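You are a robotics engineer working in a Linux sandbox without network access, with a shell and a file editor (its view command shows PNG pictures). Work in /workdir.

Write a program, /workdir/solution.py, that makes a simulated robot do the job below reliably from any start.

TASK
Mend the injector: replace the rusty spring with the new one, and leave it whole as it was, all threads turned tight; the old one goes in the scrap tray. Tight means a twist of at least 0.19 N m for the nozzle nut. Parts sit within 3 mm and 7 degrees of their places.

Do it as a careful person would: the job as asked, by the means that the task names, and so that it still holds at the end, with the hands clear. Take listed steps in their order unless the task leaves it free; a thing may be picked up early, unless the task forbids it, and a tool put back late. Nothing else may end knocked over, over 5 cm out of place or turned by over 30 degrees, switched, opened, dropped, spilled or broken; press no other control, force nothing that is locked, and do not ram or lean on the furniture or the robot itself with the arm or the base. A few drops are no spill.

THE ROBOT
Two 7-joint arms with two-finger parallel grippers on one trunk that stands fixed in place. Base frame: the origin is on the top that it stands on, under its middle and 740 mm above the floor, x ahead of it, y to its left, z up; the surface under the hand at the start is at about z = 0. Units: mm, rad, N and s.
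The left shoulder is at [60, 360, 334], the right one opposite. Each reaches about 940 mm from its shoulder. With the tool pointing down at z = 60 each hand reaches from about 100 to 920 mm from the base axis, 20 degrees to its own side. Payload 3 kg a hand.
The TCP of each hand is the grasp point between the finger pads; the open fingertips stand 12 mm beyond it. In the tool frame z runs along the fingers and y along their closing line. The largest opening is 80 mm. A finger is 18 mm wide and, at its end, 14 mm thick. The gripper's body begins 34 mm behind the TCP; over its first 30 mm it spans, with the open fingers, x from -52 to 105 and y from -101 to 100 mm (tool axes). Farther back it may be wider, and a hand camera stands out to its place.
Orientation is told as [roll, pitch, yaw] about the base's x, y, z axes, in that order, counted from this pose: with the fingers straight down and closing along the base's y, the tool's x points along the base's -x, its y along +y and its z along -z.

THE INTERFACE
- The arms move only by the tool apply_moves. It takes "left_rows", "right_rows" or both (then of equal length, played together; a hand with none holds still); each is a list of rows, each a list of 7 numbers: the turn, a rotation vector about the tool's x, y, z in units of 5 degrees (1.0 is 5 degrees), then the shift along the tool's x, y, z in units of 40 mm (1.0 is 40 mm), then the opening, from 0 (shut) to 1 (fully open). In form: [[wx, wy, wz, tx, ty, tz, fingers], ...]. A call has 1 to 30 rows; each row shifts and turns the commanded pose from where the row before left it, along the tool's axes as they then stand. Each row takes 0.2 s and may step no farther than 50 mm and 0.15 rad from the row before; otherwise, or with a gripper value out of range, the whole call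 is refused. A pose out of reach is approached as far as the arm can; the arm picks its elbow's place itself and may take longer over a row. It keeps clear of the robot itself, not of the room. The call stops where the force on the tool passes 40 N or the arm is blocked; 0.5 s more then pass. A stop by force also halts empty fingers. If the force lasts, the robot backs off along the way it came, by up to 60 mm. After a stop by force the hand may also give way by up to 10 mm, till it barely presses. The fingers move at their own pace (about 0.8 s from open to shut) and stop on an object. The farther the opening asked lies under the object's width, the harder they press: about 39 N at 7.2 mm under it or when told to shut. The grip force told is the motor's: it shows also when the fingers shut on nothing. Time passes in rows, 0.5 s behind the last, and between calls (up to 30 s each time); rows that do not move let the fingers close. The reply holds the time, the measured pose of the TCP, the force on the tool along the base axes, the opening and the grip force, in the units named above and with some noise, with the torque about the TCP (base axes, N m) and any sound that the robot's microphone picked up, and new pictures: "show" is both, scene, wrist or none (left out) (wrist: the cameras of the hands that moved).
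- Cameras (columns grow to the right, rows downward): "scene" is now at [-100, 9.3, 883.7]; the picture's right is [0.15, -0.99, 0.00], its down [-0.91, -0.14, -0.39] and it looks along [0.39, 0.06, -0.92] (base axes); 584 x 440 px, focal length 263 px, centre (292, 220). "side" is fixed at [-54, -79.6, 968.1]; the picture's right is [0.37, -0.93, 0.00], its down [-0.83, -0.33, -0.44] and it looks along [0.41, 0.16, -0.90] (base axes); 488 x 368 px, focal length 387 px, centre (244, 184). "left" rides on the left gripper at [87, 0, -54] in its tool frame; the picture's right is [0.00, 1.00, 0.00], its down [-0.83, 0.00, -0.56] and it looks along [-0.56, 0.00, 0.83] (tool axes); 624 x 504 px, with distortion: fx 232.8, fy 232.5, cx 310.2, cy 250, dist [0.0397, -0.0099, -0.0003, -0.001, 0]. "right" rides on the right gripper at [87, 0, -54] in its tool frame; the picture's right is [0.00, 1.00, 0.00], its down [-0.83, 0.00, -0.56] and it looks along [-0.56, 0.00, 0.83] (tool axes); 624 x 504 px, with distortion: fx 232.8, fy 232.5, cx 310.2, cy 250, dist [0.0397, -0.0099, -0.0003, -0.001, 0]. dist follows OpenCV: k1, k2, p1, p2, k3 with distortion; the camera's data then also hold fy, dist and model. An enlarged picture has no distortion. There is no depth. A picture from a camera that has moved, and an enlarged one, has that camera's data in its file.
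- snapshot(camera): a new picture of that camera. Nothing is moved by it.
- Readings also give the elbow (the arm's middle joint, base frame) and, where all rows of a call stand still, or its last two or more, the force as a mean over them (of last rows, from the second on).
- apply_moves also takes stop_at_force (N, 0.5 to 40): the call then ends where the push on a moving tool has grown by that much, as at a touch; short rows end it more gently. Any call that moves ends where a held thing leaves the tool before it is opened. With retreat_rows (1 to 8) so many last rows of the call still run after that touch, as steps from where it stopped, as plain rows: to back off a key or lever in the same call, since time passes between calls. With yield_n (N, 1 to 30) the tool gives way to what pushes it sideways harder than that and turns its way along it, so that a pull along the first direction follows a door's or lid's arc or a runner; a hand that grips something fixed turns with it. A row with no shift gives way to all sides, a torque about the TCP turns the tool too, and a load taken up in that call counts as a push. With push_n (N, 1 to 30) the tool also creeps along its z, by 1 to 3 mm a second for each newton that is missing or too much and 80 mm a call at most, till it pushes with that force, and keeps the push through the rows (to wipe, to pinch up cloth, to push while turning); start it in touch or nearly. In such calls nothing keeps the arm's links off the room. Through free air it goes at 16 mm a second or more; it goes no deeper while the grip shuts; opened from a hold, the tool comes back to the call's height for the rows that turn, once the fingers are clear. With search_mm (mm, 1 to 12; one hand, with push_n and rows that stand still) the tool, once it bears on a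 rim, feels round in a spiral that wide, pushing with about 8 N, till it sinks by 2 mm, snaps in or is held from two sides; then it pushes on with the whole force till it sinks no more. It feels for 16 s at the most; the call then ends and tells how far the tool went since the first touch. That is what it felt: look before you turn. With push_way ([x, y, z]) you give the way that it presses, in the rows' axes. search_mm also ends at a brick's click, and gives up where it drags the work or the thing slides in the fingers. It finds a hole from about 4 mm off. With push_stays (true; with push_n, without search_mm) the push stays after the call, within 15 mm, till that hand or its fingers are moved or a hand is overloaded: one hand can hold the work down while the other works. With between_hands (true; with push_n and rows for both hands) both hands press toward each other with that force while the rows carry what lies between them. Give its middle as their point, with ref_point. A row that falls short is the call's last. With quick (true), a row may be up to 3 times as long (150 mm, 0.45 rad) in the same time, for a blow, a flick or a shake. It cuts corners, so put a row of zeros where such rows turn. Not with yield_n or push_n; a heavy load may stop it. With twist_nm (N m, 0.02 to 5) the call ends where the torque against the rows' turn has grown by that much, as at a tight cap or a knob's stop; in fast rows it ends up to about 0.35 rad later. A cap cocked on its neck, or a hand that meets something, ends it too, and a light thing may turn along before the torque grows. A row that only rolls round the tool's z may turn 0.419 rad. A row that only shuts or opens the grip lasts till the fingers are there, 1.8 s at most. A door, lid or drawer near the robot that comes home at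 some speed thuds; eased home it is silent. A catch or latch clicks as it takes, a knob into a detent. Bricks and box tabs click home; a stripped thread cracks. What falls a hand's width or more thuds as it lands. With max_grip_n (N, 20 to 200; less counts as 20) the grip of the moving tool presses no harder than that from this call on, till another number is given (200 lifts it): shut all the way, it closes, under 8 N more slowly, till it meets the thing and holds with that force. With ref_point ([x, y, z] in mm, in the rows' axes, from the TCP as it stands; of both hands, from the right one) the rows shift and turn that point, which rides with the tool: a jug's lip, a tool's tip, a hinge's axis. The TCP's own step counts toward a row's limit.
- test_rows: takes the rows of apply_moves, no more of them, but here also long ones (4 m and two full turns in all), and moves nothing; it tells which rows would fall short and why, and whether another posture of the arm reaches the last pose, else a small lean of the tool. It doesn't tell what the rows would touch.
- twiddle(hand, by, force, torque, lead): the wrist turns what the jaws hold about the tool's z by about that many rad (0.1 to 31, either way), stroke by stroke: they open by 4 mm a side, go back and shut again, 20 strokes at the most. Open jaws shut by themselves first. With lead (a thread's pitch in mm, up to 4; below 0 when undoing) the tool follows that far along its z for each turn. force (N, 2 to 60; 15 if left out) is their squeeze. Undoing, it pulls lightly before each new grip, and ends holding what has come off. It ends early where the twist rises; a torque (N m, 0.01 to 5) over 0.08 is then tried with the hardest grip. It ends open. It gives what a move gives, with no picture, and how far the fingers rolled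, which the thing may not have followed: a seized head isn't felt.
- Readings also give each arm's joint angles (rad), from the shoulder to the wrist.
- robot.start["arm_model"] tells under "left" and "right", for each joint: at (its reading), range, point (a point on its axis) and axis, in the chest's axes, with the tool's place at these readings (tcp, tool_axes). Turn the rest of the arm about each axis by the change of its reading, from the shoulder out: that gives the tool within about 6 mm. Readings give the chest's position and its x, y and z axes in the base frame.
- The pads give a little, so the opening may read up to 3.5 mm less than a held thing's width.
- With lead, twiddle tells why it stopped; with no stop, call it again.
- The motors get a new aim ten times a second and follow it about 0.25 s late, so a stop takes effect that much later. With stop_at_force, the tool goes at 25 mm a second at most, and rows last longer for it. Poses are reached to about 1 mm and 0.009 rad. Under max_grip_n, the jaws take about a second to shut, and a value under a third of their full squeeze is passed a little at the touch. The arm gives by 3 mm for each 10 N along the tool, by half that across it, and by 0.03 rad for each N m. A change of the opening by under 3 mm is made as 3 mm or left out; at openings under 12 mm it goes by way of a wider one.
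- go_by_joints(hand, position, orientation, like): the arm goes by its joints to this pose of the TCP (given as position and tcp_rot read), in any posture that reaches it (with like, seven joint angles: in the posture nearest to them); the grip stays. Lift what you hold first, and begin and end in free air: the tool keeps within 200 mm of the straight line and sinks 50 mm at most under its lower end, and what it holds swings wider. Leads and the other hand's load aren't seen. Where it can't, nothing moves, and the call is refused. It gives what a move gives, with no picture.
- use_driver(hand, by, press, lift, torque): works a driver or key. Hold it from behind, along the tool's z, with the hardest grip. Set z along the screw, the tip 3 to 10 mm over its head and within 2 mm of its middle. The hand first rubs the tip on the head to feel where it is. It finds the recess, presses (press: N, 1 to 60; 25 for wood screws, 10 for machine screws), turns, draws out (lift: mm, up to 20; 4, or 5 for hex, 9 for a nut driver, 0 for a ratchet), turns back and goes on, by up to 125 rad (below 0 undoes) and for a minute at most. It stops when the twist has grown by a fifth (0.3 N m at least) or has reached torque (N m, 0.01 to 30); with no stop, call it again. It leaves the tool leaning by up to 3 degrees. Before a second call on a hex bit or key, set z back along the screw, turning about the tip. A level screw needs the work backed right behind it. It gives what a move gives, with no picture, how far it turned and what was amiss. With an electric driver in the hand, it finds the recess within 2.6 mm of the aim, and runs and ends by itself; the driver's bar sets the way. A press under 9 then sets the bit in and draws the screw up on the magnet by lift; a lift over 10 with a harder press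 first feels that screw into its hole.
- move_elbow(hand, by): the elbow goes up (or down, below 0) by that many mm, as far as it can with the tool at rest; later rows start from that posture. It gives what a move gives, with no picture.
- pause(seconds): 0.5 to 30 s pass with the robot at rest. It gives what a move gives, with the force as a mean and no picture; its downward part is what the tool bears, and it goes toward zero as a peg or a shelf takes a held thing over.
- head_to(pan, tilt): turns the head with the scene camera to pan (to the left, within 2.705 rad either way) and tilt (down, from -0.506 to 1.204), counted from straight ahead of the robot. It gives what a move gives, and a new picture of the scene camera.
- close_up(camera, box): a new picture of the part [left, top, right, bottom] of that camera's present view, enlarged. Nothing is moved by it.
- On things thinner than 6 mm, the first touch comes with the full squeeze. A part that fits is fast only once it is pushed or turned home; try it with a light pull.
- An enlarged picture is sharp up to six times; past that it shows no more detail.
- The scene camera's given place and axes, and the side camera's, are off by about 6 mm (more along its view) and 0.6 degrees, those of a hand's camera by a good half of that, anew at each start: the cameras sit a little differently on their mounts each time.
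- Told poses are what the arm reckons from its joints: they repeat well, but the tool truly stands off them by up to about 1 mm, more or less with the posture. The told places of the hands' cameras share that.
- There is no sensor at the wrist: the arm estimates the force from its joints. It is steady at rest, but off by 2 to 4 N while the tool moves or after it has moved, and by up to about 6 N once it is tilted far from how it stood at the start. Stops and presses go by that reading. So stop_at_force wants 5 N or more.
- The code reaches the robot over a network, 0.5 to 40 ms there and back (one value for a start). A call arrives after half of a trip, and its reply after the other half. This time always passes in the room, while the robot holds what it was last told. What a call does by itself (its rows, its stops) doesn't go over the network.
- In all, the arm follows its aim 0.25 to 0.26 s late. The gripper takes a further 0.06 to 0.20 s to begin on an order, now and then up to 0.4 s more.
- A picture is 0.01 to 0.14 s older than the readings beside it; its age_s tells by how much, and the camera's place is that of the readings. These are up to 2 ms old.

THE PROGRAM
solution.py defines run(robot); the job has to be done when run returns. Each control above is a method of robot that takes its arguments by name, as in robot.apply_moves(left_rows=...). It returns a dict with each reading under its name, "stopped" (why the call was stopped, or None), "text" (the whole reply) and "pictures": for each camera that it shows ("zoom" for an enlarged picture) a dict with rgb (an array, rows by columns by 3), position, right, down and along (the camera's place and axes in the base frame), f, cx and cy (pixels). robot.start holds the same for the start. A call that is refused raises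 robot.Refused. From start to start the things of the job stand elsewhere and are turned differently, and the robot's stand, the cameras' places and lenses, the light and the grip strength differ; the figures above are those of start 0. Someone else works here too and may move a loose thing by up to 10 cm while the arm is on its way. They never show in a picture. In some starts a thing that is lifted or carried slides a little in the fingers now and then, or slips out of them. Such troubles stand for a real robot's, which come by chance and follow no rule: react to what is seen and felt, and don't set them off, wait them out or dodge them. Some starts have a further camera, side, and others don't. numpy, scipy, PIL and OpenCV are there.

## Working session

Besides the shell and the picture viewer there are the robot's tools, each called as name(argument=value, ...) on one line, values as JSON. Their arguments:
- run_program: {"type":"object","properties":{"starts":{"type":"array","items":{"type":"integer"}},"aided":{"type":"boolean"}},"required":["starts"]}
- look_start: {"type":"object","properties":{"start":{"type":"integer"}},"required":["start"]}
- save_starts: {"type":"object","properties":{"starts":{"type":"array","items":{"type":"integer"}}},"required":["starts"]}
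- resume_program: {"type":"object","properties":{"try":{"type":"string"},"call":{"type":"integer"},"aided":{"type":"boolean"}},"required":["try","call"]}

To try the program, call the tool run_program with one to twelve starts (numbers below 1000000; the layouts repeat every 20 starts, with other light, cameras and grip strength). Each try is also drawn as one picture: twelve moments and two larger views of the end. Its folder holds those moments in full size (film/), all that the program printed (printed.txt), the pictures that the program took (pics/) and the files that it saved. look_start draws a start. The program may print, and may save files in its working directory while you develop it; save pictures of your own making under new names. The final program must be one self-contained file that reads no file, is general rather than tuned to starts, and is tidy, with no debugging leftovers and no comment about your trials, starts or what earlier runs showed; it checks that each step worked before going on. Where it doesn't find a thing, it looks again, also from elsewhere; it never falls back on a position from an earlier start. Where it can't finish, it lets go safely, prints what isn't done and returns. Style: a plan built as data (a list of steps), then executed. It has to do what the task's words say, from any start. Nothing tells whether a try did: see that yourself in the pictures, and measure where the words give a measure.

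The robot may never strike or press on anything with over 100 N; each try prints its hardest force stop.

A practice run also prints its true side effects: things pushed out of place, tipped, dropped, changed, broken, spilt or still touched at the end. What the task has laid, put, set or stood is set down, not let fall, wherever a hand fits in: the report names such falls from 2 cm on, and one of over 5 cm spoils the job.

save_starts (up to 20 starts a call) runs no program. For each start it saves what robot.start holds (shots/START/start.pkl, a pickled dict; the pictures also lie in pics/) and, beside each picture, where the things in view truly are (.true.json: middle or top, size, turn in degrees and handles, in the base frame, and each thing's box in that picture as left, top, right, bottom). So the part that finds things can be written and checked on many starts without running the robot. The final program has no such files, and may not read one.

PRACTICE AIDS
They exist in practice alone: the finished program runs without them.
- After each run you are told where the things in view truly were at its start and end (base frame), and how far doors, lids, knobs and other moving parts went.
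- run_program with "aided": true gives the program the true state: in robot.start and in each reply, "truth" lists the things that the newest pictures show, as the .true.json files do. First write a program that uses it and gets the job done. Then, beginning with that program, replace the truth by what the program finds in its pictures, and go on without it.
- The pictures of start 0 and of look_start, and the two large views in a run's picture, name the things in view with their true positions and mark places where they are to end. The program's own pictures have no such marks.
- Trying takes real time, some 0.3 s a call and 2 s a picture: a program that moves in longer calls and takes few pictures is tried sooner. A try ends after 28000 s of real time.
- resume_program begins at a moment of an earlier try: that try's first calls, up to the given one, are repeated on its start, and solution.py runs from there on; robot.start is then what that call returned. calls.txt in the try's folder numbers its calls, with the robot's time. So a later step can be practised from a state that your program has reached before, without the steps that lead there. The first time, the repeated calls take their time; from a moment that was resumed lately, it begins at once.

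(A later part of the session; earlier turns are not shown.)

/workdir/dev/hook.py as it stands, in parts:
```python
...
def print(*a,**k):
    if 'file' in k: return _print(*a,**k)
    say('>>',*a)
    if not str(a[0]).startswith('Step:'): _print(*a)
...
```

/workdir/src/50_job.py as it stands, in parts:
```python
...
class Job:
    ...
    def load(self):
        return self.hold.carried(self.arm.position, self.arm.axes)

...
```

```bash
cd /workdir && cat src/20_view* src/25_fit* src/27_search*; cat dev/hook.py; cat dev/x_drop.py; cat dev/mock.py | head -150
```

```text
# ---------------------------------------------------------------- pictures

COLOURS = {"red": (8, -5.6, -0.5), "yellow": (-3.6, 3, -0.1), "blue": (-3.5, -3.5, 0.0), "pale": (0, -4, 1.1)}


def sample(image, pixels):
    """Bilinear values of an image at pixels (..., 2); zero outside."""
    flat = pixels.reshape(-1, 2).astype(np.float32)
    count = len(flat)
    flat = np.pad(flat, ((0, -count % 1024), (0, 0))).reshape(-1, 1024, 2)
    values = cv2.remap(image, flat, None, cv2.INTER_LINEAR)
    return values.reshape(-1, *image.shape[2:])[:count].reshape(*pixels.shape[:-1], *image.shape[2:])


def smooth(image, size):
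    return cv2.GaussianBlur(image, (0, 0), size)


class View:
    """A picture with its camera; mount is the camera's measured shift and turn on its bracket."""

    def __init__(self, picture, mount=None):
        self.picture = picture
        self.rgb = picture.get("rgb")
        self.focal = np.array([picture["f"], picture.get("fy", picture["f"])])
        self.centre = np.array([picture["cx"], picture["cy"]]) - 0.5
        self.dist = picture.get("dist")
        self.maps = {}
        self.tcp = self.tool_axes = self.gap = None
        self.remount(np.zeros(6) if mount is None else mount)

    def remount(self, mount):
        axes = np.array([self.picture[key] for key in ("right", "down", "along")], float)
        self.origin = self.picture["position"] + mount[:3] @ axes
        self.axes = turn(mount[3:]) @ axes

    def depth(self, points):
        return (points - self.origin) @ self.axes[2]

    def project(self, points):
        local = (points - self.origin) @ self.axes.T
        flat = local[..., :2] / np.maximum(local[..., 2:], 1.0)
        if self.dist is not None:
            k1, k2, p1, p2 = self.dist[:4]
            x, y = flat[..., 0], flat[..., 1]
            square = np.minimum(x * x + y * y, 4.0)
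            bulge = 1 + k1 * square + k2 * square ** 2
            flat = np.stack([x * bulge + 2 * p1 * x * y + p2 * (square + 2 * x * x),
                             y * bulge + 2 * p2 * x * y + p1 * (square + 2 * y * y)], -1)
        return flat * self.focal + self.centre

    def inside(self, pixels, border=3):
        size = np.array(self.rgb.shape[1::-1])
        return ((pixels > border) & (pixels < size - 1 - border)).all(-1)

    def in_hand(self, points):
        """Which points lie in the fingers or the body of the hand that carries this camera."""
        if self.tcp is None:
            return np.zeros(points.shape[:-1], bool)
        x, y, z = np.moveaxis((points - self.tcp) @ self.tool_axes, -1, 0)
        depth, back = np.abs(y) - self.gap / 2, np.clip(-5 - z, 0, 20)
        finger = (np.abs(x) < 10 + 0.1 * back) & (z < 13) & (depth > 0.3 * back - 0.5) & (depth < 15 + 0.8 * back)
        return finger | ((z < -33) & (np.abs(x) < 22))

    def normals(self, points, tangents):
        along = unit(self.project(points + 0.05 * tangents) - self.project(points) + 1e-12)
        return np.stack([-along[..., 1], along[..., 0]], -1)

    def colour(self, name, blur):
        """How much each pixel is of a colour, from 0 to 1, and whether it shows the room rather than the hand."""
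        if (name, blur) not in self.maps:
            red, green, blue = np.moveaxis(np.log(self.rgb.astype(np.float32) + 15), 2, 0)
            by_warmth, by_gold, level = COLOURS[name]
            share = np.clip(by_warmth * (red - green) + by_gold * (green - blue) + level, 0, 1)
            valid = self.room_mask()
            self.maps[name, blur] = np.dstack([smooth(share, blur) * valid, valid])
        return self.maps[name, blur]

    def room_mask(self):
        valid = np.ones(self.rgb.shape[:2], np.float32)
        if self.tcp is not None:
            valid[max(0, int(self.project(self.tcp + 16 * self.tool_axes[:, 2])[1])):] = 0
        return valid

    def laid_on(self, points, hulls=()):
        """The logarithm of the colour at points of the bench, and whether they are in sight beside the hulls."""
        valid = self.room_mask()
        for hull in hulls:
            cv2.fillConvexPoly(valid, cv2.convexHull(self.project(hull).round().astype(np.int32)), 0)
        pixels = self.project(points)
        return np.log(sample(self.rgb.astype(np.float32), pixels) + 15), (sample(valid, pixels) > 0.99) & (self.depth(points) > 0)

    def tensor(self):
        """Edge strength, in units of the picture's grain, and the doubled direction of its gradient."""
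        if "tensor" not in self.maps:
            soft = smooth(np.log(self.rgb.astype(np.float32) + 25), 1.1)
            dx = cv2.Scharr(soft, -1, 1, 0) / 32
            dy = cv2.Scharr(soft, -1, 0, 1) / 32
            tone = np.eye(3, dtype=np.float32) * 2 - 0.4
            dx, dy = dx @ tone, dy @ tone
            double = np.dstack([(dx * dx - dy * dy).sum(2), 2 * (dx * dy).sum(2)])
            energy = np.linalg.norm(double, axis=2) + 1e-12
            grain = max(0.012, 2.0 * np.sqrt(np.median(energy)))
            self.maps["tensor"] = np.sqrt(energy) / grain, double / energy[..., None]
        return self.maps["tensor"]

    def edges(self, blur):
        """Thinned edges, spread over about so many pixels, as doubled directions."""
        if "thin" not in self.maps:
            strength, double = self.tensor()
            angle = 0.5 * np.arctan2(double[..., 1], double[..., 0])
            across = np.dstack([np.cos(angle), np.sin(angle)])
            here = np.dstack(np.meshgrid(*map(np.arange, self.rgb.shape[1::-1])))
            crest = (strength >= sample(strength, here + across)) & (strength >= sample(strength, here - across))
            weight = crest * strength ** 2 / (1 + strength ** 2)
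            self.maps["thin"] = (double * weight[..., None]).astype(np.float32)
        if blur not in self.maps:
            wide = smooth(self.maps["thin"], blur) * (2.5 * blur)
            self.maps[blur] = wide / np.maximum(1.0, np.linalg.norm(wide, axis=2, keepdims=True))
        return self.maps[blur]

    def support(self, points, normals, blur):
        """How well edges of the picture lie on model points (..., n, 3), from 0 to 1 for each."""
        double = np.stack([normals[..., 0] ** 2 - normals[..., 1] ** 2, 2 * normals[..., 0] * normals[..., 1]], -1)
        return (sample(self.edges(blur), self.project(points)) * double).sum(-1)

    def nearest_edges(self, pixels, normals, reach):
        """Distance along each normal to the best edge that runs the right way, and its weight."""
        strength, double = self.tensor()
        steps = spread(reach + 1, 0.5)
        line = pixels[:, None] + steps[:, None] * normals[:, None]
        wanted = np.stack([normals[:, 0] ** 2 - normals[:, 1] ** 2, 2 * normals[:, 0] * normals[:, 1]], -1)
        agree = (sample(double, line) * wanted[:, None]).sum(-1)[:, 1:-1]
        value = sample(strength, line)
        before, middle, after = value[:, :-2], value[:, 1:-1], value[:, 2:]
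        weight = (middle > before) * (middle >= after) * np.clip(3 * agree - 2, 0, 1) * middle ** 2 / (1 + middle ** 2)
        best = np.argmax(weight * np.exp(-(steps[1:-1] / reach) ** 2 * 1.5), 1)
        rows = np.arange(len(pixels))
        around = sample(strength, line[rows, best + 1][:, None] + spread(1, 1)[:, None] * normals[:, None])
        bend = np.minimum(around[:, 0] - 2 * around[:, 1] + around[:, 2], -1e-6)
        shift = np.clip(0.5 * (around[:, 0] - around[:, 2]) / bend, -0.6, 0.6)
        return steps[best + 1] + shift, weight[rows, best]



def shifted(points, pivot, axes, changes):
    """Points (n, 3) under each of the changes (m, 6), as Solid.moved makes them."""
    spins = Rotation.from_rotvec(changes[:, 3:] @ axes.T).as_matrix()
    return (points - pivot) @ spins.swapaxes(1, 2) + (pivot + changes[:, :3] @ axes.T)[:, None]


def fit(views, guess, span, doubt, pivot=None, axes=np.eye(3), others=()):
    """Lay the outline of a solid on the edges of pictures.

    The three shifts and three turns are searched as far as span and then refined, each held to the
    guess as firmly as its doubt says. The result carries the share of the outline that was found.
    """
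    pivot = guess.top if pivot is None else pivot
    span, doubt = np.array(span, float), np.array(doubt, float)
    pixel = max(view.depth(guess.middle) / view.focal[0] for view in views)
    lever = np.array([1, 1, 1] + [max(np.linalg.norm(guess.hull() - pivot, axis=1))] * 3)
    change = np.zeros(6)

    def outlines(pitch):
        for view in views:
            points, tangents = guess.moved(pivot, axes, change).outline(view, others, pitch)
            if len(points) > 8:
                yield view, points, view.normals(points, tangents)

    reach, freedoms = span * lever, np.count_nonzero(span)
    step = max(1.5 * pixel, (np.prod(2 * reach[reach > 0]) / 2500) ** (1 / freedoms))
    while True:
        changes = grid(*[spread(far, step) for far in reach]) / lever
        scores = -1e-6 * np.linalg.norm(changes, axis=1)
        for view, points, normals in outlines(max(1.5, step)):
            trials = shifted(points, pivot + axes @ change[:3], axes, changes)
            scores += view.support(trials, normals, max(1.5, round(0.6 * step / pixel))).sum(1)
        change = change + changes[scores.argmax()]
        if step < 3 * pixel:
            break
        reach, step = (np.minimum(reach, 1.5 * step), step / 2.5) if freedoms < 4 else (np.minimum(reach, step), step / 2)

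    probes = np.vstack([np.zeros(6), np.diag(0.05 / lever)])
    for window in (5, 4, 3, 2.5, 2):
        stiffness, pull = np.diag(doubt ** -2), -change / doubt ** 2
        for view, points, normals in outlines(0.8):
            pixels = view.project(shifted(points, pivot + axes @ change[:3], axes, probes))
            rates = ((pixels[1:] - pixels[0]) * normals).sum(2).T / (0.05 / lever)
            offsets, weights = view.nearest_edges(pixels[0], normals, window)
            weights = weights / (1 + (2.5 * offsets / window) ** 2) * 60 / len(points)
            stiffness, pull = stiffness + (rates.T * weights) @ rates, pull + rates.T @ (weights * offsets)
        change = change + np.linalg.solve(stiffness, pull)
    found = guess.moved(pivot, axes, change)
    supports = [view.support(points, normals, 1.5) for view, points, normals in outlines(0.8)]
    found.score = sum(map(np.sum, supports)) / max(sum(map(len, supports)), 60)
    return found


def calibrate(views, seen, height):
    """The camera's mount and the place of a point at a known height, from its places in the axes of several views."""
    def misses(values):
        parts = [values[:6] / [4, 4, 6, 0.008, 0.008, 0.008]]
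        for view, local in zip(views, seen):
            view.remount(values[:6])
            miss = view.axes @ (np.array([*values[6:], height]) - view.origin) - local
            along = unit(local) * (miss @ unit(local))
            parts.append((miss - along) / 0.3 + along / (0.006 * np.linalg.norm(local)))
        return np.concatenate(parts)

    result = least_squares(misses, [0] * 6 + list((views[0].origin + seen[0] @ views[0].axes)[:2]), loss="soft_l1", f_scale=2.0)
    return result.x[:6], np.array([*result.x[6:], height])


def recognise(views, shape, place, others):
    """The way of resting near a place, on the bench or on something low, that agrees best with the views."""
    shifts = area(np.zeros(2), 12 + shape.height / 3, 1.5)
    guesses = []
    for guess in shape.resting(place):
        scores = np.zeros(len(shifts))
        for view in views:
            points, tangents = guess.outline(view, pitch=2.0)
            if len(points):
                blur = max(1.5, round(1.1 * view.focal[0] / view.depth(place)))
                scores += view.support(points + shifts[:, None], view.normals(points, tangents), blur).mean(1)
        guesses.append(Solid(shape, guess.foot + shifts[scores.argmax()], guess.axis, scores.max()))
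    found = best_first([fit(views, guess, [2, 2, 0, 0, 0, 0.12], [2, 2, 0.5, 0.03, 0.03, 0.15], guess.middle, others=others)
                        for guess in best_first(guesses)[:6]])
    if found[0].score > 0.65:
        return found[0]
    propped = [fit(views, Solid(shape, guess.foot + 6 * UP, guess.axis), [6, 6, 9, 0, 0.35, 0.25], [6, 6, 9, 0.1, 0.3, 0.25],
                   guess.middle + 6 * UP, about_z(bearing_of(guess.axis)), others) for guess in found[:4]]
    return best_first(found + [solid for solid in propped if solid.score > found[0].score + 0.1 and solid.base > -2.5])[0]


def best_first(solids):
    return sorted(solids, key=lambda solid: -solid.score)


MAP_PITCH = 2.0


def frame(half_x, half_y, z):
    """Points round a level rectangle."""
    parts = np.linspace(-0.8, 0.8, 4)
    return np.vstack([grid([-half_x, half_x], parts * half_y, [z]), grid(parts * half_x, [-half_y, half_y], [z])])


def on_leaflet(across, up):
    """Points in the plane of the leaflet, from the middle of its lower edge."""
    return grid(across, up) @ np.array([[1, 0, 0], [0, 0.5, 0.866]])


# A pattern is a list of (colour, points that have it, points that lack it); all its entries have to hold.
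STAND_FROM_AFAR = [("red", 25 * RIM[::3] + 35 * UP, 110 * RIM[::2]),
                   ("yellow", grid([0], [0], [110, 125, 140]), 60 * RIM[::3] + 125 * UP)]
STAND_PATTERN = [("red", np.vstack([frame(52, 30, 9), grid([-36, 36], [-17, 17], [57])]), frame(61, 39, 4))]
TRAY_PATTERN = [("yellow", frame(62, 47, 24), np.vstack([frame(74, 59, 24), frame(36, 22, 4)]))]
SPRING_PATTERN = [("blue", np.vstack([8 * RIM[::4] + 28 * UP, 6 * RIM[::8] + 12 * UP]), 30 * RIM[::3] + 15 * UP)]
LEAFLET_PATTERN = [("pale", on_leaflet(spread(190, 38), [9]), grid(spread(190, 38), [-9], [0]))] + [
    ("pale", on_leaflet([side * 203], spread(50, 20) + 70), on_leaflet([side * 218], spread(50, 20) + 70))
    for side in (-1, 1)]


def placed(points, places):
    """Points (n, 3) put at places (m, 3) of x, y and yaw."""
    cos, sin = np.cos(np.radians(places[:, 2:])), np.sin(np.radians(places[:, 2:]))
    x, y, z = points.T
    return np.stack([places[:, :1] + cos * x - sin * y, places[:, 1:2] + sin * x + cos * y, z + 0 * cos], -1)


def pattern_score(views, pattern, places, blur):
    scores = []
    for colour, *groups in pattern:
        shares = []
        for points in (placed(group, places) for group in groups):
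            sums = sum(sample(view.colour(colour, blur), view.project(points)).mean(1) for view in views)
            shares.append(sums[:, 0] / np.maximum(sums[:, 1], 0.5))
        scores.append(shares[0] - shares[1])
    return np.min(scores, 0) * 0.6 + np.mean(scores, 0) * 0.4


def search(views, pattern, places, steps):
    """The place (x, y, yaw) at which a pattern shows best, refined from a coarse grid, and its score."""
    scores = np.concatenate([pattern_score(views, pattern, part, max(steps[0] / 4, 1.0))
                             for part in np.array_split(places, len(places) // 8000 + 1)])
    places, around = places[np.argsort(-scores)[:40]], grid(*[spread(step > 0, 1) * step for step in steps])
< truncated lines 288-331 >
...], 1.2)
        change -= cv2.medianBlur((change * 60 + 128.5).astype(np.uint8), 2 * (size // 2) + 15) / 60 - 128 / 60
        amount = np.abs(change[..., 1]) + 2.5 * np.abs(np.diff(change, axis=2)).sum(2)
        total += np.sqrt(np.minimum(amount, 1.0)) * seen
        weight += seen
    distance = np.linalg.norm(points - at_height(near, 0), axis=2)
    scores = smooth(total / np.maximum(weight + 0.3, 1.0), size / 9) / (1 + distance / 600)
    places = []
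    for _ in range(count):
        places.append(points.reshape(-1, 3)[scores.argmax()])
        scores[np.linalg.norm(points - places[-1], axis=2) < 20 + size / 3] = 0
    return places
# ---- practice-only instrumentation
import pickle,time,sys,copy,traceback
np.set_printoptions(suppress=True,linewidth=220,precision=1)
LOGF=open('log.txt','w'); FITS=[]; D=dict(truth={},n=0,t=0,job=None,pic=0)
def say(*a): print(f"[{D['n']} {D['t']:.0f}s]",*a,file=LOGF,flush=True)
class Spy:
    def __init__(s,r): s.r=r; s.start=r.start; s.Refused=r.Refused; s.note(r.start)
    def note(s,r):
        for t in r.get('truth') or []:
            if 'centre' in t:
                old=D['truth'].get(t['name']); j=D['job']; D['truth'][t['name']]=(t,D['n'])
                if old and j and t['name'] not in('carton',j.held) and np.linalg.norm(np.array(t['centre'])-old[0]['centre'])>6: say('TRUTH',t['name'],t['centre'],t['tilt'])
    def __getattr__(s,k):
        f=getattr(s.r,k)
        def g(**kw):
            r=f(**kw); D['n']+=1; D['t']=r.get('time',D['t']); s.note(r)
            known=('time','left_','right_','chest','head pan')
            extra=[l for l in r['text'].split('\n') if not l.startswith(known) and 'joints allow' not in l] if k not in('close_up','snapshot') else []
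            j=D['job']; h=j.arm.hand if j and j.arm else 'right'
            if extra or r.get('stopped') or 'stop_at_force' in kw or 'max_grip_n' in kw or k in('twiddle','move_elbow'):
                say(' ',k,{a:b for a,b in kw.items() if 'rows' not in a and a not in('position','like','orientation')},r.get(h+'_position'),'F',r.get(h+'_ft_force'),'M',r.get(h+'_moment'),'gap',r.get(h+'_finger_gap'),r.get(h+'_grasp_force'),extra,*([(np.array(r[h+'_joint angles'])*57.3).round()] if k in('twiddle','move_elbow') else []))
            return r
        return g
def _wrap(cls,name,show=None):
    f=getattr(cls,name)
    def g(self,*a,**k):
        if show is None: say(name,*[x for x in a if isinstance(x,str)])
        r=f(self,*a,**k)
        if show: say(' ',name,show(self,a,r))
        return r
    setattr(cls,name,g)
for _n in('take','fit_on','set_down','seek','let_go','unscrew','take_stock','rake','confirm'): _wrap(Job,_n)
_wrap(Job,'calibrate',lambda s,a,r:(len(a[0]),s.arm.mount[:3],np.degrees(s.arm.mount[3:]),r))
_wrap(Job,'inspect',lambda s,a,r:(a[0],a[1],r.middle,round(r.lean),round(r.score,2)))
_wrap(Job,'sight_held',lambda s,a,r:(s.hold.foot,s.hold.axis*57.3))
def _rated(s,a,r):
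    c,w=r; i=c.argmin()
    if c[i]==np.inf: return 'NO WAY',a[0][0],len(a[0]),s.joints*57.3
    q=s.joints; R=[]
    for k,P in enumerate(legs_of(w[i:i+1])):
        Q,_=s.chain.follow(q,P); q=Q[:,-1]; R.append(round(min(room_for_hand(P,a[2],a[3],k!=1)[0],room_for_arm(s.chain,Q,a[3])[0])))
    return f"{a[0][i]} z {w[i,1:3,2].round()} room {R} slack {s.chain.slack(q)[0]:.2f} cost {c[i]:.0f} q {(q[0]*57.3).round()}"
_wrap(Arm,'rate',_rated)
_search=search
def search(*a):
    r=_search(*a); say('  search',a[1][0][0],r[0],round(r[1],2)); return r
_fit=fit
NAMES={id(NUT):['nozzle nut'],id(NOZZLE):['nozzle'],id(CAGE):['spring cage'],id(SEAT):['spring seat'],id(SPRING):['new spring','rusty spring'],id(BODY):['body']}
def fit(views,guess,span,doubt,pivot=None,axes=np.eye(3),others=()):
    view=views[-1]; r=_fit(views,guess,span,doubt,pivot,axes,others); who=sys._getframe(1).f_code.co_name; who='recognise' if who=='<listcomp>' else who
    mid=r.at(r.shape.height/2); ts=[D['truth'][n][0] for n in NAMES[id(r.shape)] if n in D['truth'] and D['truth'][n][1]==D['n']]
    t=min(ts,key=lambda t:np.linalg.norm(mid-t['centre'])) if ts else None
    say(f"   fit#{len(FITS)} {who} {t['name'] if t else NAMES[id(r.shape)][0]} {r.score:.2f}",r.foot,'moved',r.foot-guess.foot,f'lean {r.lean:.1f}',*(('ERR',mid-t['centre'],t['tilt']) if t else ()))
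    vs=[dict(v.__dict__,maps={},rgb=None) for v in views]
    FITS.append(dict(who=who,views=vs,name=NAMES[id(r.shape)][0],guess=(guess.foot,guess.axis),found=(r.foot,r.axis,r.score),span=span,doubt=doubt,pivot=pivot,axes=axes,others=[(NAMES[id(o.shape)][0],o.foot,o.axis) if isinstance(o,Solid) else ('block',o.__dict__) for o in others],truth=t))
    return r
_run=run; _init=Job.__init__
def _i(self,robot): _init(self,robot); D['job']=self
Job.__init__=_i
_print=print
def print(*a,**k):
    if 'file' in k: return _print(*a,**k)
    say('>>',*a)
    if not str(a[0]).startswith('Step:'): _print(*a)
def run(robot):
    t0=time.time(); c0=time.process_time()
    D['job']=None
    try: _run(Spy(robot))
    except Exception: say(traceback.format_exc()); _print('CRASH',traceback.format_exc()[-300:])
    finally:
        done={}; KEEP=[]
        for f in FITS:
          for v in f['views']:
            p=v['picture']; KEEP.append(p)
            if id(p) not in done: done[id(p)]=dict(p,rgb=cv2.imencode('.jpg',p['rgb'],[cv2.IMWRITE_JPEG_QUALITY,97,cv2.IMWRITE_JPEG_SAMPLING_FACTOR,cv2.IMWRITE_JPEG_SAMPLING_FACTOR_444])[1])
            v['picture']=done[id(p)]
        pickle.dump(FITS,open('fits.pkl','wb')); _print('real',round(time.time()-t0),'cpu',round(time.process_time()-c0),'MB',__import__('resource').getrusage(0).ru_maxrss//1024)
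# practice only: open the fingers on purpose during some carries
RNG=np.random.default_rng(int(time.time()*1000)%2**31); DROP=dict(left=3,row=None,p=0.4)
_pull=Job.pull
def pull(self,name):
    DROP['row']=int(RNG.integers(8,45)) if DROP['left'] and RNG.random()<DROP['p'] else None
    return _pull(self,name)
Job.pull=pull
_send=Arm.send
def send(self,rows,**o):
    j=D['job']
    if j.held and DROP['row'] is not None and 'max_grip_n' not in o:
        if DROP['row']>=len(rows): DROP['row']-=len(rows)
        elif j.load().base<25 or 'stop_at_force' in o: DROP['row']=0
        else:
            k=DROP['row']; DROP['row']=None; DROP['left']-=1; rows=[list(r) for r in rows[:k+3]]
            for r in rows[k:]: r[6]=min(self.gap+22,80)/80
            _send(self,rows); say('DROP',j.held,self.position); _print('DROP',j.held)
            _send(self,[[0,0,0,0,0,0,rows[-1][6]]]*4+[[0,0,0,0,0,0,0]]*0)
            self.reply=dict(self.reply,stopped='left the tool',text='left the tool'); return
    _send(self,rows,**o)
Arm.send=send
# kinematic mock: python3 dev/mock.py start [start...]
exec(open('/workdir/dev/lib.py').read())
import traceback,os
LAY=json.load(open('/workdir/dev/layouts.json'))
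class Mock:
    class Refused(Exception): pass
    def __init__(s,n):
        s.start=pickle.load(open(f'/workdir/shots/{n}/start.pkl','rb')); s.T=LAY[str(n)]; s.r={k:v for k,v in s.start.items() if k!='pictures'}
        s.A={h:Arm(Fake(s.start),h) for h in('left','right')}; s.q={h:a.joints for h,a in s.A.items()}; s.cmd={h:(a.position,a.axes) for h,a in s.A.items()}
        c=np.array(s.T['injector'][:2]); s.S={k:Solid(p.shape,at_height(c,p.home)) for k,p in PARTS.items()}; s.S['new spring']=Solid(SPRING,at_height(s.T['new spring'],0)); s.S['body']=Solid(BODY,at_height(c,68)); s.S['nozzle nut']=Solid(NUT,at_height(c,85)); s.lost=[]
        s.held=None; s.carry=0; s.rng=np.random.default_rng(n+int(os.environ.get('SEED',0))*100); s.drop=s.rng.integers(1,12) if os.environ.get('SEED') else -1; s.gap=80; s.t=0; s.n=0; s.h='right'; s.qs=[]
    def go(s,h,p,R):
        ch=s.A[h].chain; q=s.q[h][None]
        for _ in range(4):
            pts,ax,tcp,tool=ch.frames(q); m=np.hstack([(p-tcp)/300,turn_of(R@tool.swapaxes(1,2))]); J=np.concatenate([np.cross(ax,tcp[:,None]-pts)/300,ax],2)
            q=q+(J@np.linalg.solve(J.swapaxes(1,2)@J+1e-5*np.eye(6),m[...,None]))[...,0]
        if ch.slack(q)[0]<0: print('   !! joint end',q)
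        s.q[h]=q[0]; s.cmd[h]=(p,R); s.qs.append(q[0])
        if s.held: s.S[s.held]=Solid(s.hold.shape,p+R@s.hold.foot,R@s.hold.axis)
    def reply(s,h,stopped=None):
        p,R=s.cmd[h]; s.n+=1; s.h=h
        s.r=dict(s.r,**{h+'_position':p,h+'_tcp_rot':Rotation.from_matrix(R@FINGERS_DOWN).as_euler('xyz'),h+'_joint angles':s.q[h],h+'_finger_gap':s.gap,'stopped':stopped,'text':stopped or '','time':s.t}); return s.r
    def fingers(s,h,g):
        p,R=s.cmd[h]
        if s.gap==0 and g<5: return
        if g<5 and not s.held:
            cand=[k for k in PARTS if np.linalg.norm(s.S[k].middle-p)<45]
            if not cand: s.gap=0; return
            k=max(cand,key=lambda k:(PARTS[k].width if s.S[k].lean<30 and s.S[k].foot[2]<p[2]-5<s.S[k].top[2]+5 and apart(s.S[k].foot,p)<12 else 0,-np.linalg.norm(s.S[k].middle-p))); o=s.S[k]
            s.held=k; s.carry+=1; s.run=0; s.hold=o.held_in(p,R).squared(); s.gap=PARTS[k].width
        elif g>5:
            if s.held:
                o=s.S[s.held]
                if o.lean<3: o.axis=UP.copy()
                elif o.base<10: s.S[s.held]=o.settled(max(o.base,0))
                if o.base<40 and abs(o.base)>6: print('   !! let fall',s.held,o.base)
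            s.held=None; s.gap=g
    def apply_moves(s,left_rows=None,right_rows=None,**k):
        h='left' if left_rows else 'right'
        for r in np.array(left_rows or right_rows):
            p,R=s.cmd[h]; w=np.radians(r[:3]*5); assert np.linalg.norm(w)<.15 and np.linalg.norm(r[3:6])*40<50,r
            s.go(h,p+R@r[3:6]*40,R@turn(w)); s.fingers(h,r[6]*80); s.t+=.2
            if s.held and s.carry==s.drop and np.hypot(*(R@r[3:6])[:2])>.2:
                while 1:
                    at=at_height(p,0)+[*s.rng.normal(0,70,2),0]; sh=s.S[s.held].shape; L=s.rng.choice([x for x in sh.rests if x]); o=[x for x in sh.resting(at) if abs(x.lean-L)<1]; o=o[s.rng.integers(len(o))]
                    if min(b.distance(o.hull()).min() for b in J.blocks())>1: break
                print(f'   DROP {s.held} lean {o.lean:.0f} bearing {bearing_of(o.axis):.0f} at {at.round()} room {min(b.distance(o.hull()).min() for b in J.blocks()):.0f}'); s.S[s.held]=o; s.lost.append(s.held); s.held=None; s.gap=0; s.drop=-1; return s.reply(h,'left the tool')
        s.t+=.5; return s.reply(h)
    def go_by_joints(s,hand,position,orientation,like):
        s.q[hand]=np.array(like); s.cmd[hand]=(np.array(position),Rotation.from_euler('xyz',orientation).as_matrix()@FINGERS_DOWN); return s.reply(hand)
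    def twiddle(s,hand,by,lead,**k):
        nut=s.S['nozzle nut']; z=np.clip(nut.foot[2]-2.5*lead,85,91.3); p,R=s.cmd[hand]; p=p+(z-nut.foot[2])*UP; nut.foot=at_height(nut.foot,z); s.t+=70
        for i in range(10): R=R@turn(np.sign(by)*.2618*UP); s.go(hand,p,R)
        s.gap=57
        if z>91.2 and by<0: s.fingers(hand,0); return s.reply(hand,'come off')
        return s.reply(hand,'torque asked for' if z<85.1 else None)
    def move_elbow(s,hand,by):
        ch=s.A[hand].chain; p,R=s.cmd[hand]; s.t+=2; s.elb=getattr(s,'elb',0)+1
        for _ in range(150):
            q=s.q[hand]; pts,ax,tcp,tool=ch.frames(q[None]); J_=np.concatenate([np.cross(ax,tcp[:,None]-pts)/300,ax],2)[0]; n=np.linalg.svd(J_.T)[2][-1]
            c=max((q+.03*n,q-.03*n),key=lambda x:ch.frames(x[None])[0][0,3,2])
            if ch.slack(c)<.03 or ch.frames(c[None])[0][0,3,2]<pts[0,3,2]+.02: break
            s.q[hand]=c; s.go(hand,p,R)
        return s.reply(hand)
    def pause(s,seconds): return s.reply(s.h)
    def pic(s,h):
        a=s.A[h]; p,R=s.cmd[h]; r,d,al=a.camera_axes@R.T; s.n+=1
        return dict(a.lens,position=p+R@a.camera_place,right=r,down=d,along=al,rgb=np.zeros((504,624,3),np.uint8))
    def snapshot(s,camera): return dict(pictures={camera:s.pic(camera)})
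    def close_up(s,camera,box): return dict(pictures=dict(zoom=s.pic(camera)))
def fit(views,guess,span,doubt,pivot=None,axes=None,others=()):
    o=min((o for o in M.S.values() if o.shape is guess.shape),key=lambda o:np.linalg.norm(o.foot-guess.foot))
    return Solid(o.shape,o.foot.copy(),o.axis.copy(),.8) if np.linalg.norm(o.foot-guess.foot)<max(span)+6 else Solid(o.shape,guess.foot,guess.axis,.1)
def search(views,pattern,places,steps):
    T=M.T
    if pattern is LEAFLET_PATTERN: l=T['leaflet']; return np.array([*(np.array(l[:2])-96.5*about_z(l[2])[:2,1]),l[2]]),.8
    if pattern is SPRING_PATTERN: return at_height(M.S['new spring'].foot,0),.9
    return np.array(T['scrap tray' if pattern is TRAY_PATTERN else 'injector'],float),.8
def bare_spots(views,centre,reach,room):
    P=area(centre,reach,10); T=M.T; l=T['leaflet']; c=np.array(T['injector'][:2]); sg=1 if T['injector'][2]<0 else -1
    B=[Block(np.array(l),10,(210,97),yaw=l[2]),Block(np.array(T['scrap tray']),10,(75,60),yaw=T['scrap tray'][2]),Block(c,10,(40,100)),Block(np.array(T['new spring']),10,radius=25),Block(c+sg*np.array([95,140]),10,radius=35),Block(np.array([60,360]),10,radius=120),Block(np.array([60,-360]),10,radius=120),Block(np.array([-40,0]),10,radius=110)]
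    d=np.min([b.distance(P) for b in B],0); return P[d>room],d[d>room]
def changed_places(b,a,near,known,size,count): return [at_height(M.S[k].middle,0) for k in M.lost[::-1]]
def recognise(views,shape,place,others):
    k=min(PARTS,key=lambda k:apart(M.S[k].middle,place)); o=M.S[k]; M.blue=k=='new spring'; return Solid(shape,o.foot,o.axis,.8 if o.shape is shape else .2)
View.colour=lambda s,n,b: np.full((504,624,2),float(M.blue),np.float32)
_rate=Arm.rate
def rate(s,goals,pen,tp,blocks,hover,margin):
    c,w=_rate(s,goals,pen,tp,blocks,hover,margin); i=c.argmin(); who=sys._getframe(2).f_code.co_name if sys._getframe(1).f_code.co_name=='travel' else '(rated)'
    if who=='hover_over' and c[i]<np.inf: return c,w
    if c[i]==np.inf: print('   no way',who,J.held,goals[0].round()); return c,w
    q=s.joints; R=[]
    for k,P in enumerate(legs_of(w[i:i+1])):
        Q,_=s.chain.follow(q,P); q=Q[:,-1]; R.append(round(min(room_for_hand(P,tp,blocks,k!=1)[0],room_for_arm(s.chain,Q,blocks)[0])))
    if VERB or R[2]<6 or R[0]<4 or s.chain.slack(q)[0]<.2 or abs(goals[i,4])>20: print('  ',who,J.held,goals[i].round(),'z',w[i,1:3,2].round(),'room',R,'slack',s.chain.slack(q).round(2),'cost',c[i].round())
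    return c,w
Arm.rate=rate
_i=Job.__init__
def init(s,r):
    global J; _i(s,r); J=s
Job.__init__=init
VERB=os.environ.get('V'); _print=print
def print(*a):
    if VERB or not str(a[0]).startswith('Step:'): _print(*[str(x)[:260] for x in a])
if __name__=='__main__':
  for n in sys.argv[1:]:
    M=Mock(int(n)); PL=[]; t0=time.time(); _print('start',n)
    try: run(M)
    except Exception: _print(traceback.format_exc()[-900:])
    _print('   sim',round(M.t),'calls',M.n,'elbow',getattr(M,'elb',0),'cpu',round(time.time()-t0),'MB',__import__('resource').getrusage(0).ru_maxrss//1024,'q3,q5 max',np.abs(np.array(M.qs)[:,[2,4]]).max(0))
```

```bash
cd /workdir && cat dev/lg.sh dev/ev.sh; tail -30 runs/023_start7/log.txt | cut -c1-220; cat runs/023_start7/printed.txt | cut -c1-200; tail -12 runs/023_start11/log.txt | cut -c1-220
```

```text
#!/bin/bash
# usage: lg.sh run_start from to
awk -v a=$2 -v b=$3 '{n=substr($1,2)+0; if(n>=a && n<=b) print}' /workdir/runs/$1/log.txt | sed -E "s/ M \[[^]]*\]//; s/apply_moves //; s/; the commanded pose[^']*'/'/; s/\(right hand\): //; s/the force on the tool changed by as much as was asked/FORCE/; s/'stop_at_force'/'sf'/; s/\{'max_grip_n': 40\}/grip/; s/array//g; s/ +/ /g; s/\['right hand out of reach, approached as far as the arm can: row 1'\]//; s/\[\]$//; s/^\[([0-9]+) [0-9]+s\]/\1/" | cut -c1-${4:-200}
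#!/bin/bash
# one line of events per try: ev.sh RUN_startN
/workdir/dev/lg.sh $1 20 9999 135 | grep -E "DROP|inspect|rake|stock:|NO WAY|FORCE|left the|set_down|fit_on|heard|Stopped" | sed -E "s/np.float64//; s/F \[[^]]*\]//; s/\[.stopped.*FORCE.*/FORCE/; s/\['.*left the.*/LEFT/; s/>> Taking stock: the//; s/ is not in the fingers./ lost/; s/\{'sf': ([0-9]+)\}/sf\1/; s/inspect \('[a-z ]*', /insp /; s/[()]//g; s/\.[0-9 ]?([],])/\1/g; s/fit_on /on /; s/spring //" | cut -c1-${2:-90} | tr '\n' ';'; echo
[16 26s]   rate [ 595.5 -130.   205.    68.2    0. ] z [205. 205.] room [137, 137, 137] slack 0.96 cost 5 q [ 14.  15.  10. 119.  -3.  46. -43.]
[18 30s]    fit#4 sight_nut nozzle nut 0.83 [ 595.6 -129.9   84.6] moved [ 0.1  0.1 -0.4] lean 0.4 ERR [ 0.5 -0.2 -0.9] 0
[18 30s]   rate [ 595.5 -130.   205.   -51.8    0. ] z [205. 205.] room [137, 137, 137] slack 0.78 cost 9 q [ 27.  15.  -3. 119.   1.  46.  74.]
[20 35s]    fit#5 sight_nut nozzle nut 0.79 [ 595.2 -130.4   84.6] moved [-0.3 -0.3 -0.4] lean 0.4 ERR [ 0.  -0.2 -0.9] 0
[20 35s]   calibrate (6, array([-1.1,  0.7,  0.5]), array([-0.2,  0.2,  0.1]), array([ 595.4, -130. ,    0. ]))
[20 35s]   search red [ 595.4 -130.    89.1] 0.73
[20 35s]   search yellow [ 727.4 -188.5   92.4] 0.39
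[20 35s]   search blue [617.6  42.2   0. ] 0.94
[20 35s] >> Step: unscrew the nozzle nut and set it aside.
[20 35s] unscrew nozzle nut
[21 38s]   apply_moves {'max_grip_n': 40} [595.5, -130.1, 205.2] F [-0.7, -0.2, -0.2] M [-0.06, 0.06, 0.07] gap 58.0 0.0 []
[21 38s]   rate [ 595.4 -130.   154.    -6.8    0. ] z [205. 205.] room [122, 30, 71] slack 0.94 cost 6 q [ 21.  20.   2. 120.  -1.  40.  31.]
[23 44s]   apply_moves {'stop_at_force': 9} [595.2, -130.2, 154.0] F [-1.2, -1.2, 1.3] M [-0.15, 0.05, 0.03] gap 58.0 0.2 []
[25 120s]   twiddle {'hand': 'right', 'by': -31, 'force': 30, 'lead': np.float64(-1.25)} [595.1, -130.0, 158.4] F [-0.8, -0.1, 0.1] M [-0.07, 0.13, 0.01] gap 56.1 0.0 ['fingers rolled: -16.947', 'strokes: 7'] [ -21.   28
[26 120s]    fit#6 turn_nut nozzle nut 0.81 [ 595.2 -130.4   88.8] moved [-0.2 -0.4 -0.6] lean 0.2 ERR [ 0.3 -0.3 -0.7] 0
[27 122s]   apply_moves {'max_grip_n': 40} [595.1, -130.0, 158.4] F [-0.8, 0.0, 0.2] M [-0.08, 0.13, 0.01] gap 59.1 0.1 []
[30 197s]   twiddle {'hand': 'right', 'by': -31, 'force': 30, 'lead': np.float64(-1.25)} [595.1, -131.2, 162.0] F [-0.5, -0.7, -2.2] M [-0.1, 0.25, -0.09] gap 36.9 29.9 ['fingers rolled: -16.93', 'strokes: 6', 'stopped: 
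[31 197s]    fit#7 turn_nut nozzle nut 0.80 [ 595.5 -130.7   94.8] moved [ 0.3 -0.3 -2. ] lean 0.0 ERR [ 0.6 -0.7 -0.7] 0
[32 198s]   apply_moves {'max_grip_n': 40} [595.1, -131.2, 162.0] F [-0.5, -0.7, -2.2] M [-0.09, 0.25, -0.09] gap 36.9 31.0 []
[33 204s]   apply_moves {'stop_at_force': 20} [595.0, -130.7, 268.4] F [0.0, -1.0, -2.5] M [-0.01, 0.18, -0.01] gap 36.9 30.2 []
[34 204s]    fit#8 sight_held nozzle nut 0.81 [ 595.7 -130.6  201.4] moved [-0.3 -0.5  0.1] lean 0.0 ERR [ 0.7 -0.5 -0.1] 0
[34 204s]   sight_held (array([ 0.2, -0.1, 67.1]), array([ -0. ,   0.2, -57.3]))
[34 204s] set_down
[34 204s]   rate ('NO WAY', array([519.4, -26.2,  67.1, -69. ,   0. ]), 210, array([ -29.5,   16.4,   55.8,  115.6,  -16.6,   56. , -209.1]))
[34 204s] >> Stopped: the nozzle nut cannot be set down. Not done: unscrew the nozzle nut and set it aside; set the nozzle aside; set the spring cage aside; rest the spring seat on the nut; put the rusty spring in the sc
[34 204s] set_down
[34 204s]   rate ('NO WAY', array([519.4, -26.2,  67.1, -69. ,   0. ]), 210, array([ -29.5,   16.4,   55.8,  115.6,  -16.6,   56. , -209.1]))
[35 211s]   apply_moves {'stop_at_force': 9} [594.6, -130.6, 158.0] F [0.3, -1.6, -2.0] M [0.14, 0.17, 0.09] gap 36.9 30.7 ["stopped in row 25 (right hand): the force on the tool changed by as much as was asked; the comm
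[35 211s] let_go
[36 212s]   apply_moves {'max_grip_n': 40} [594.6, -130.7, 158.0] F [0.0, -1.5, 0.9] M [0.09, 0.12, 0.08] gap 48.8 0.0 []
Stopped: the nozzle nut cannot be set down. Not done: unscrew the nozzle nut and set it aside; set the nozzle aside; set the spring cage aside; rest the spring seat on the nut; put the rusty spring in
real 222 cpu 10 MB 359
[32 188s]   apply_moves {'max_grip_n': 40} [594.1, -129.9, 158.4] F [-0.6, 0.6, 1.9] M [0.02, 0.1, 0.01] gap 37.0 42.4 []
[33 194s]   apply_moves {'stop_at_force': 20} [594.7, -129.2, 268.8] F [-2.2, 1.7, -3.1] M [-0.15, -0.17, 0.06] gap 37.0 41.5 []
[34 194s]    fit#8 sight_held nozzle nut 0.75 [ 593.9 -129.7  201.6] moved [ 0.1  1.1 -0.1] lean 0.5 ERR [-0.7 -0.6  0.1] 0
[34 194s]   sight_held (array([ 0.6, -0.4, 67.4]), array([ -0.1,   0.2, -57.3]))
[34 194s] set_down
[34 194s]   rate ('NO WAY', array([518.9,   3.4,  67.4, -66.5,   0. ]), 210, array([ -28.7,   16.5,   55.3,  115.2,  -16.5,   56.7, -209.1]))
[34 194s] >> Stopped: the nozzle nut cannot be set down. Not done: unscrew the nozzle nut and set it aside; set the nozzle aside; set the spring cage aside; rest the spring seat on the nut; put the rusty spring in the sc
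[34 194s] set_down
[34 194s]   rate ('NO WAY', array([518.9,   3.4,  67.4, -66.5,   0. ]), 210, array([ -28.7,   16.5,   55.3,  115.2,  -16.5,   56.7, -209.1]))
[35 201s]   apply_moves {'stop_at_force': 9} [595.2, -130.0, 158.5] F [-2.6, 0.9, -1.5] M [-0.14, -0.21, 0.09] gap 36.7 41.8 ["stopped in row 24 (right hand): the force on the tool changed by as much as was asked; the co
[35 201s] let_go
[36 202s]   apply_moves {'max_grip_n': 40} [594.0, -129.8, 158.5] F [-2.1, -0.6, 0.5] M [0.05, -0.15, 0.02] gap 48.8 0.1 []
```

```bash
cd /workdir && grep -h twiddle runs/023_start7/log.txt runs/023_start2/log.txt runs/023_start14/log.txt | sed -E 's/F \[[^]]*\] M \[[^]]*\]//' | cut -c1-400; python3 -c "
import pickle,numpy as np
s=pickle.load(open('shots/7/start.pkl','rb')); print(np.degrees(s['arm_model']['right']['range']).round(1), np.degrees(s['arm_model']['left']['range']).round(1))"
```

```text
[25 120s]   twiddle {'hand': 'right', 'by': -31, 'force': 30, 'lead': np.float64(-1.25)} [595.1, -130.0, 158.4]  gap 56.1 0.0 ['fingers rolled: -16.947', 'strokes: 7'] [ -21.   28.   45.  119.  -29.   45. -201.]
[30 197s]   twiddle {'hand': 'right', 'by': -31, 'force': 30, 'lead': np.float64(-1.25)} [595.1, -131.2, 162.0]  gap 36.9 29.9 ['fingers rolled: -16.93', 'strokes: 6', 'stopped: it has come off its thread and is still held'] [ -22.   28.   47.  119.  -29.   45. -201.]
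[25 108s]   twiddle {'hand': 'right', 'by': -31, 'force': 30, 'lead': np.float64(-1.25)} [594.8, -130.3, 157.2]  gap 55.8 0.1 ['fingers rolled: -13.806', 'strokes: 6'] [ -17.   26.   41.  120.  -25.   43. -203.]
[30 188s]   twiddle {'hand': 'right', 'by': -31, 'force': 30, 'lead': np.float64(-1.25)} [594.6, -130.6, 156.9]  gap 56.9 0.0 ['fingers rolled: -16.93', 'strokes: 6'] [ -21.   28.   46.  119.  -28.   45. -202.]
[408 1084s]   twiddle {'hand': 'right', 'by': 31, 'force': 30, 'lead': np.float64(1.25), 'torque': 0.4} [594.9, -129.8, 156.9]  gap 56.9 0.1 ['stops so far: 1, the hardest at 40 N', 'fingers rolled: 20.246', 'strokes: 7'] [-89. -59. 102. 115.  66.  68. 101.]
[414 1133s]   twiddle {'hand': 'right', 'by': 31, 'force': 30, 'lead': np.float64(1.25), 'torque': 0.4} [595.1, -130.6, 155.3]  gap 56.6 0.1 ['stops so far: 1, the hardest at 40 N', 'fingers rolled: 4.869', 'strokes: 5', 'stopped: the twist at the wrist rose to the torque asked for'] [-109.  -30.  131.  119.   32.   45.  -83.]
[419 1152s]   twiddle {'hand': 'right', 'by': 2, 'force': 30, 'lead': np.float64(1.25), 'torque': 0.4} [594.7, -129.9, 154.1]  gap 56.2 0.1 ['stops so far: 1, the hardest at 40 N', 'fingers rolled: 0.384', 'strokes: 2', 'stopped: the twist at the wrist rose to the torque asked for'] [-120.  -25.  143.  120.   22.   42. -110.]
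[25 108s]   twiddle {'hand': 'right', 'by': -31, 'force': 30, 'lead': np.float64(-1.25)} [594.9, -130.4, 157.6]  gap 56.5 0.1 ['fingers rolled: -13.806', 'strokes: 6'] [ -19.   27.   44.  119.  -27.   44. -202.]
[30 187s]   twiddle {'hand': 'right', 'by': -31, 'force': 30, 'lead': np.float64(-1.25)} [594.8, -130.3, 157.3]  gap 56.5 0.1 ['fingers rolled: -16.93', 'strokes: 6'] [ -22.   28.   47.  119.  -29.   44. -201.]
[387 1152s]   twiddle {'hand': 'right', 'by': 31, 'force': 30, 'lead': np.float64(1.25), 'torque': 0.4} [595.5, -130.5, 156.2]  gap 57.0 0.0 ['fingers rolled: 20.071', 'strokes: 7'] [ 53.  23. -30. 119.  17.  42. 119.]
[392 1189s]   twiddle {'hand': 'right', 'by': 31, 'force': 30, 'lead': np.float64(1.25), 'torque': 0.4} [595.0, -130.2, 154.5]  gap 55.4 0.0 ['fingers rolled: 4.869', 'strokes: 4', 'stopped: the twist at the wrist rose to the torque asked for'] [ 17.  20.   6. 120.  -3.  40. -63.]
[396 1207s]   twiddle {'hand': 'right', 'by': 2, 'force': 30, 'lead': np.float64(1.25), 'torque': 0.4} [594.7, -129.5, 153.4]  gap 56.1 0.0 ['fingers rolled: 0.367', 'strokes: 2', 'stopped: the twist at the wrist rose to the torque asked for'] [ 11.  20.  12. 120.  -6.  40. -93.]
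[[-164.  164.]
 [ -99.   99.]
 [-164.  164.]
 [   6.  174.]
 [-164.  164.]
 [ -33.  179.]
 [-209.  119.]] [[-164.  164.]
 [ -99.   99.]
 [-164.  164.]
 [   6.  174.]
 [-164.  164.]
 [ -33.  179.]
 [-209.  119.]]
```

```bash
cd /workdir && for s in 2 10 12; do echo == $s; dev/ev.sh 023_start$s; done
```

```text
== 2
34 set_down;50 set_down;53 DROP nozzle [689.6 4. 63];55  nozzle lost;98 insp [733, 6, 0], [738, 11, 9], 111, 0.62;105 set_down;120 on nozzle nut;148 on body;149 {} [630, -119, 140]  gap 0.0 31.0 LEFT;150  new lost;190 insp [ 662, -109, 0], [ 661, -109, 15], 0, 0.79;197 on body;212 on new spring;216 sf9 [599, -131, 155]  gap 4.7 40.5 FORCE;217 DROP seat [ 598.4 -132.3 174];219  seat lost;246 on seat;247 {} [608, -296, 113]  gap 0.0 30.8 LEFT;248  cage lost;289 insp [ 626, -270, 0], [ 625, -263, 14], 90, 0.65;296 on seat;299 DROP cage [ 593.7 -132.8 185];301  cage lost;327 on cage;327 set_down;329 {} [576, -357, 113]  gap 0.0 28.0 LEFT;330  nozzle lost;350 rate 'NO WAY', [697, -33, 130, 138, 0], 126, [-139, -52, 161, 70, 16, 59, 57];350 rate 'NO WAY', [697, -33, 130, 28, 0], 126, [-139, -52, 161, 70, 16, 59, 57];352 rate 'NO WAY', [697, -33, 130, 138, 0], 126, [-139, -52, 161, 70, 16, 59, 57];365 insp [ 610, -293, 0], [ 613, -297, 10], 111, 0.6;372 on cage;379 sf9 [589, -137, 163]  gap 25.0 40.0 FORCE;394 on nozzle;
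== 10
34 set_down;35 {} [246, 130, 269]  gap 58.9 0.1 ['heard: thud'];35 DROP nozzle nut [246.1 130.5 269];37  nozzle nut lost;71 set_down;72 {} [307, 262, 146]  gap 57.7 0.1 ['heard: thud'];72 DROP nozzle nut [307.2 262.7 146];74  nozzle nut lost;122 insp [327, 218, 0], [332, 219, 18], 90, 0.69;129 set_down;130 {} [187, 190, 196]  gap 31.6 0.0 ['heard: thud'];130 DROP nozzle [187.4 190.1 196];132  nozzle lost;177 insp [207, 180, 0], [208, 179, 19], 0, 0.69;184 set_down;199 set_down;208  nozzle nut is not where it was put.;212 rate 'NO WAY', [280, 131, 350, -9, 0], 1, [ -33, 6, 111, 133, 56, 45, -109];212 >> Stopped: there is no free way for the arm. Not done: rest the seat on the nut; put ;
== 12
34 set_down;51 set_down;66 set_down;67 {} [226, 241, 194]  gap 49.6 0.1 ['heard: thud'];67 DROP cage [226.7 241. 194];69  cage lost;126 insp [265, 253, 0], [278, 249, 13], 90, 0.75;142 insp [317, 241, 0], [301, 240, 13], 43, 0.14;148 insp [249, 257, 0], [253, 254, 22], 17, 0.33;155 insp [173, 315, 0], [163, 335, 13], 45, 0.09;162 insp [183, 97, 0], [171, 93, 13], 44, 0.15;169 insp [247, 227, 0], [237, 227, 13], 44, 0.18;176 insp [183, 127, 0], [198, 140, 13], 44, 0.1;182 insp [279, 211, 0], [279, 231, 13], 44, 0.3;188 insp [327, 167, 0], [329, 188, 13], 43, 0.17;194 insp [187, 251, 0], [192, 265, 15], 2, 0.59;200 insp [317, 241, 0], [303, 246, 9], 89, 0.27;207 insp [249, 257, 0], [254, 255, 15], 0, 0.69;207 rate 'NO WAY', [254, 255, 21, -32, -32], 369, [ 44, 37, 26, 99, -21, 47, -131];207 rate 'NO WAY', [254, 255, 21, -32, -32], 369, [ 44, 37, 26, 99, -21, 47, -131];223 rate 'NO WAY', [156, 228, 20, -24, -32], 1107, [ 85, 14, -12, 150, 11, 15, -7];223 rate 'NO WAY', [156, 228, 20, -24, -32], 1107, [ 85, 14, -12, 150, 11, 15, -7];231 rake new spring;231 rate 'NO WAY', [140, 256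, 20, -24, -30], 3024, [ 77, 27, 3, 119, -2, 33, -89];231 >> Stopped: there is no free way for the arm. Not done: fit the new spring; fit the se;
```

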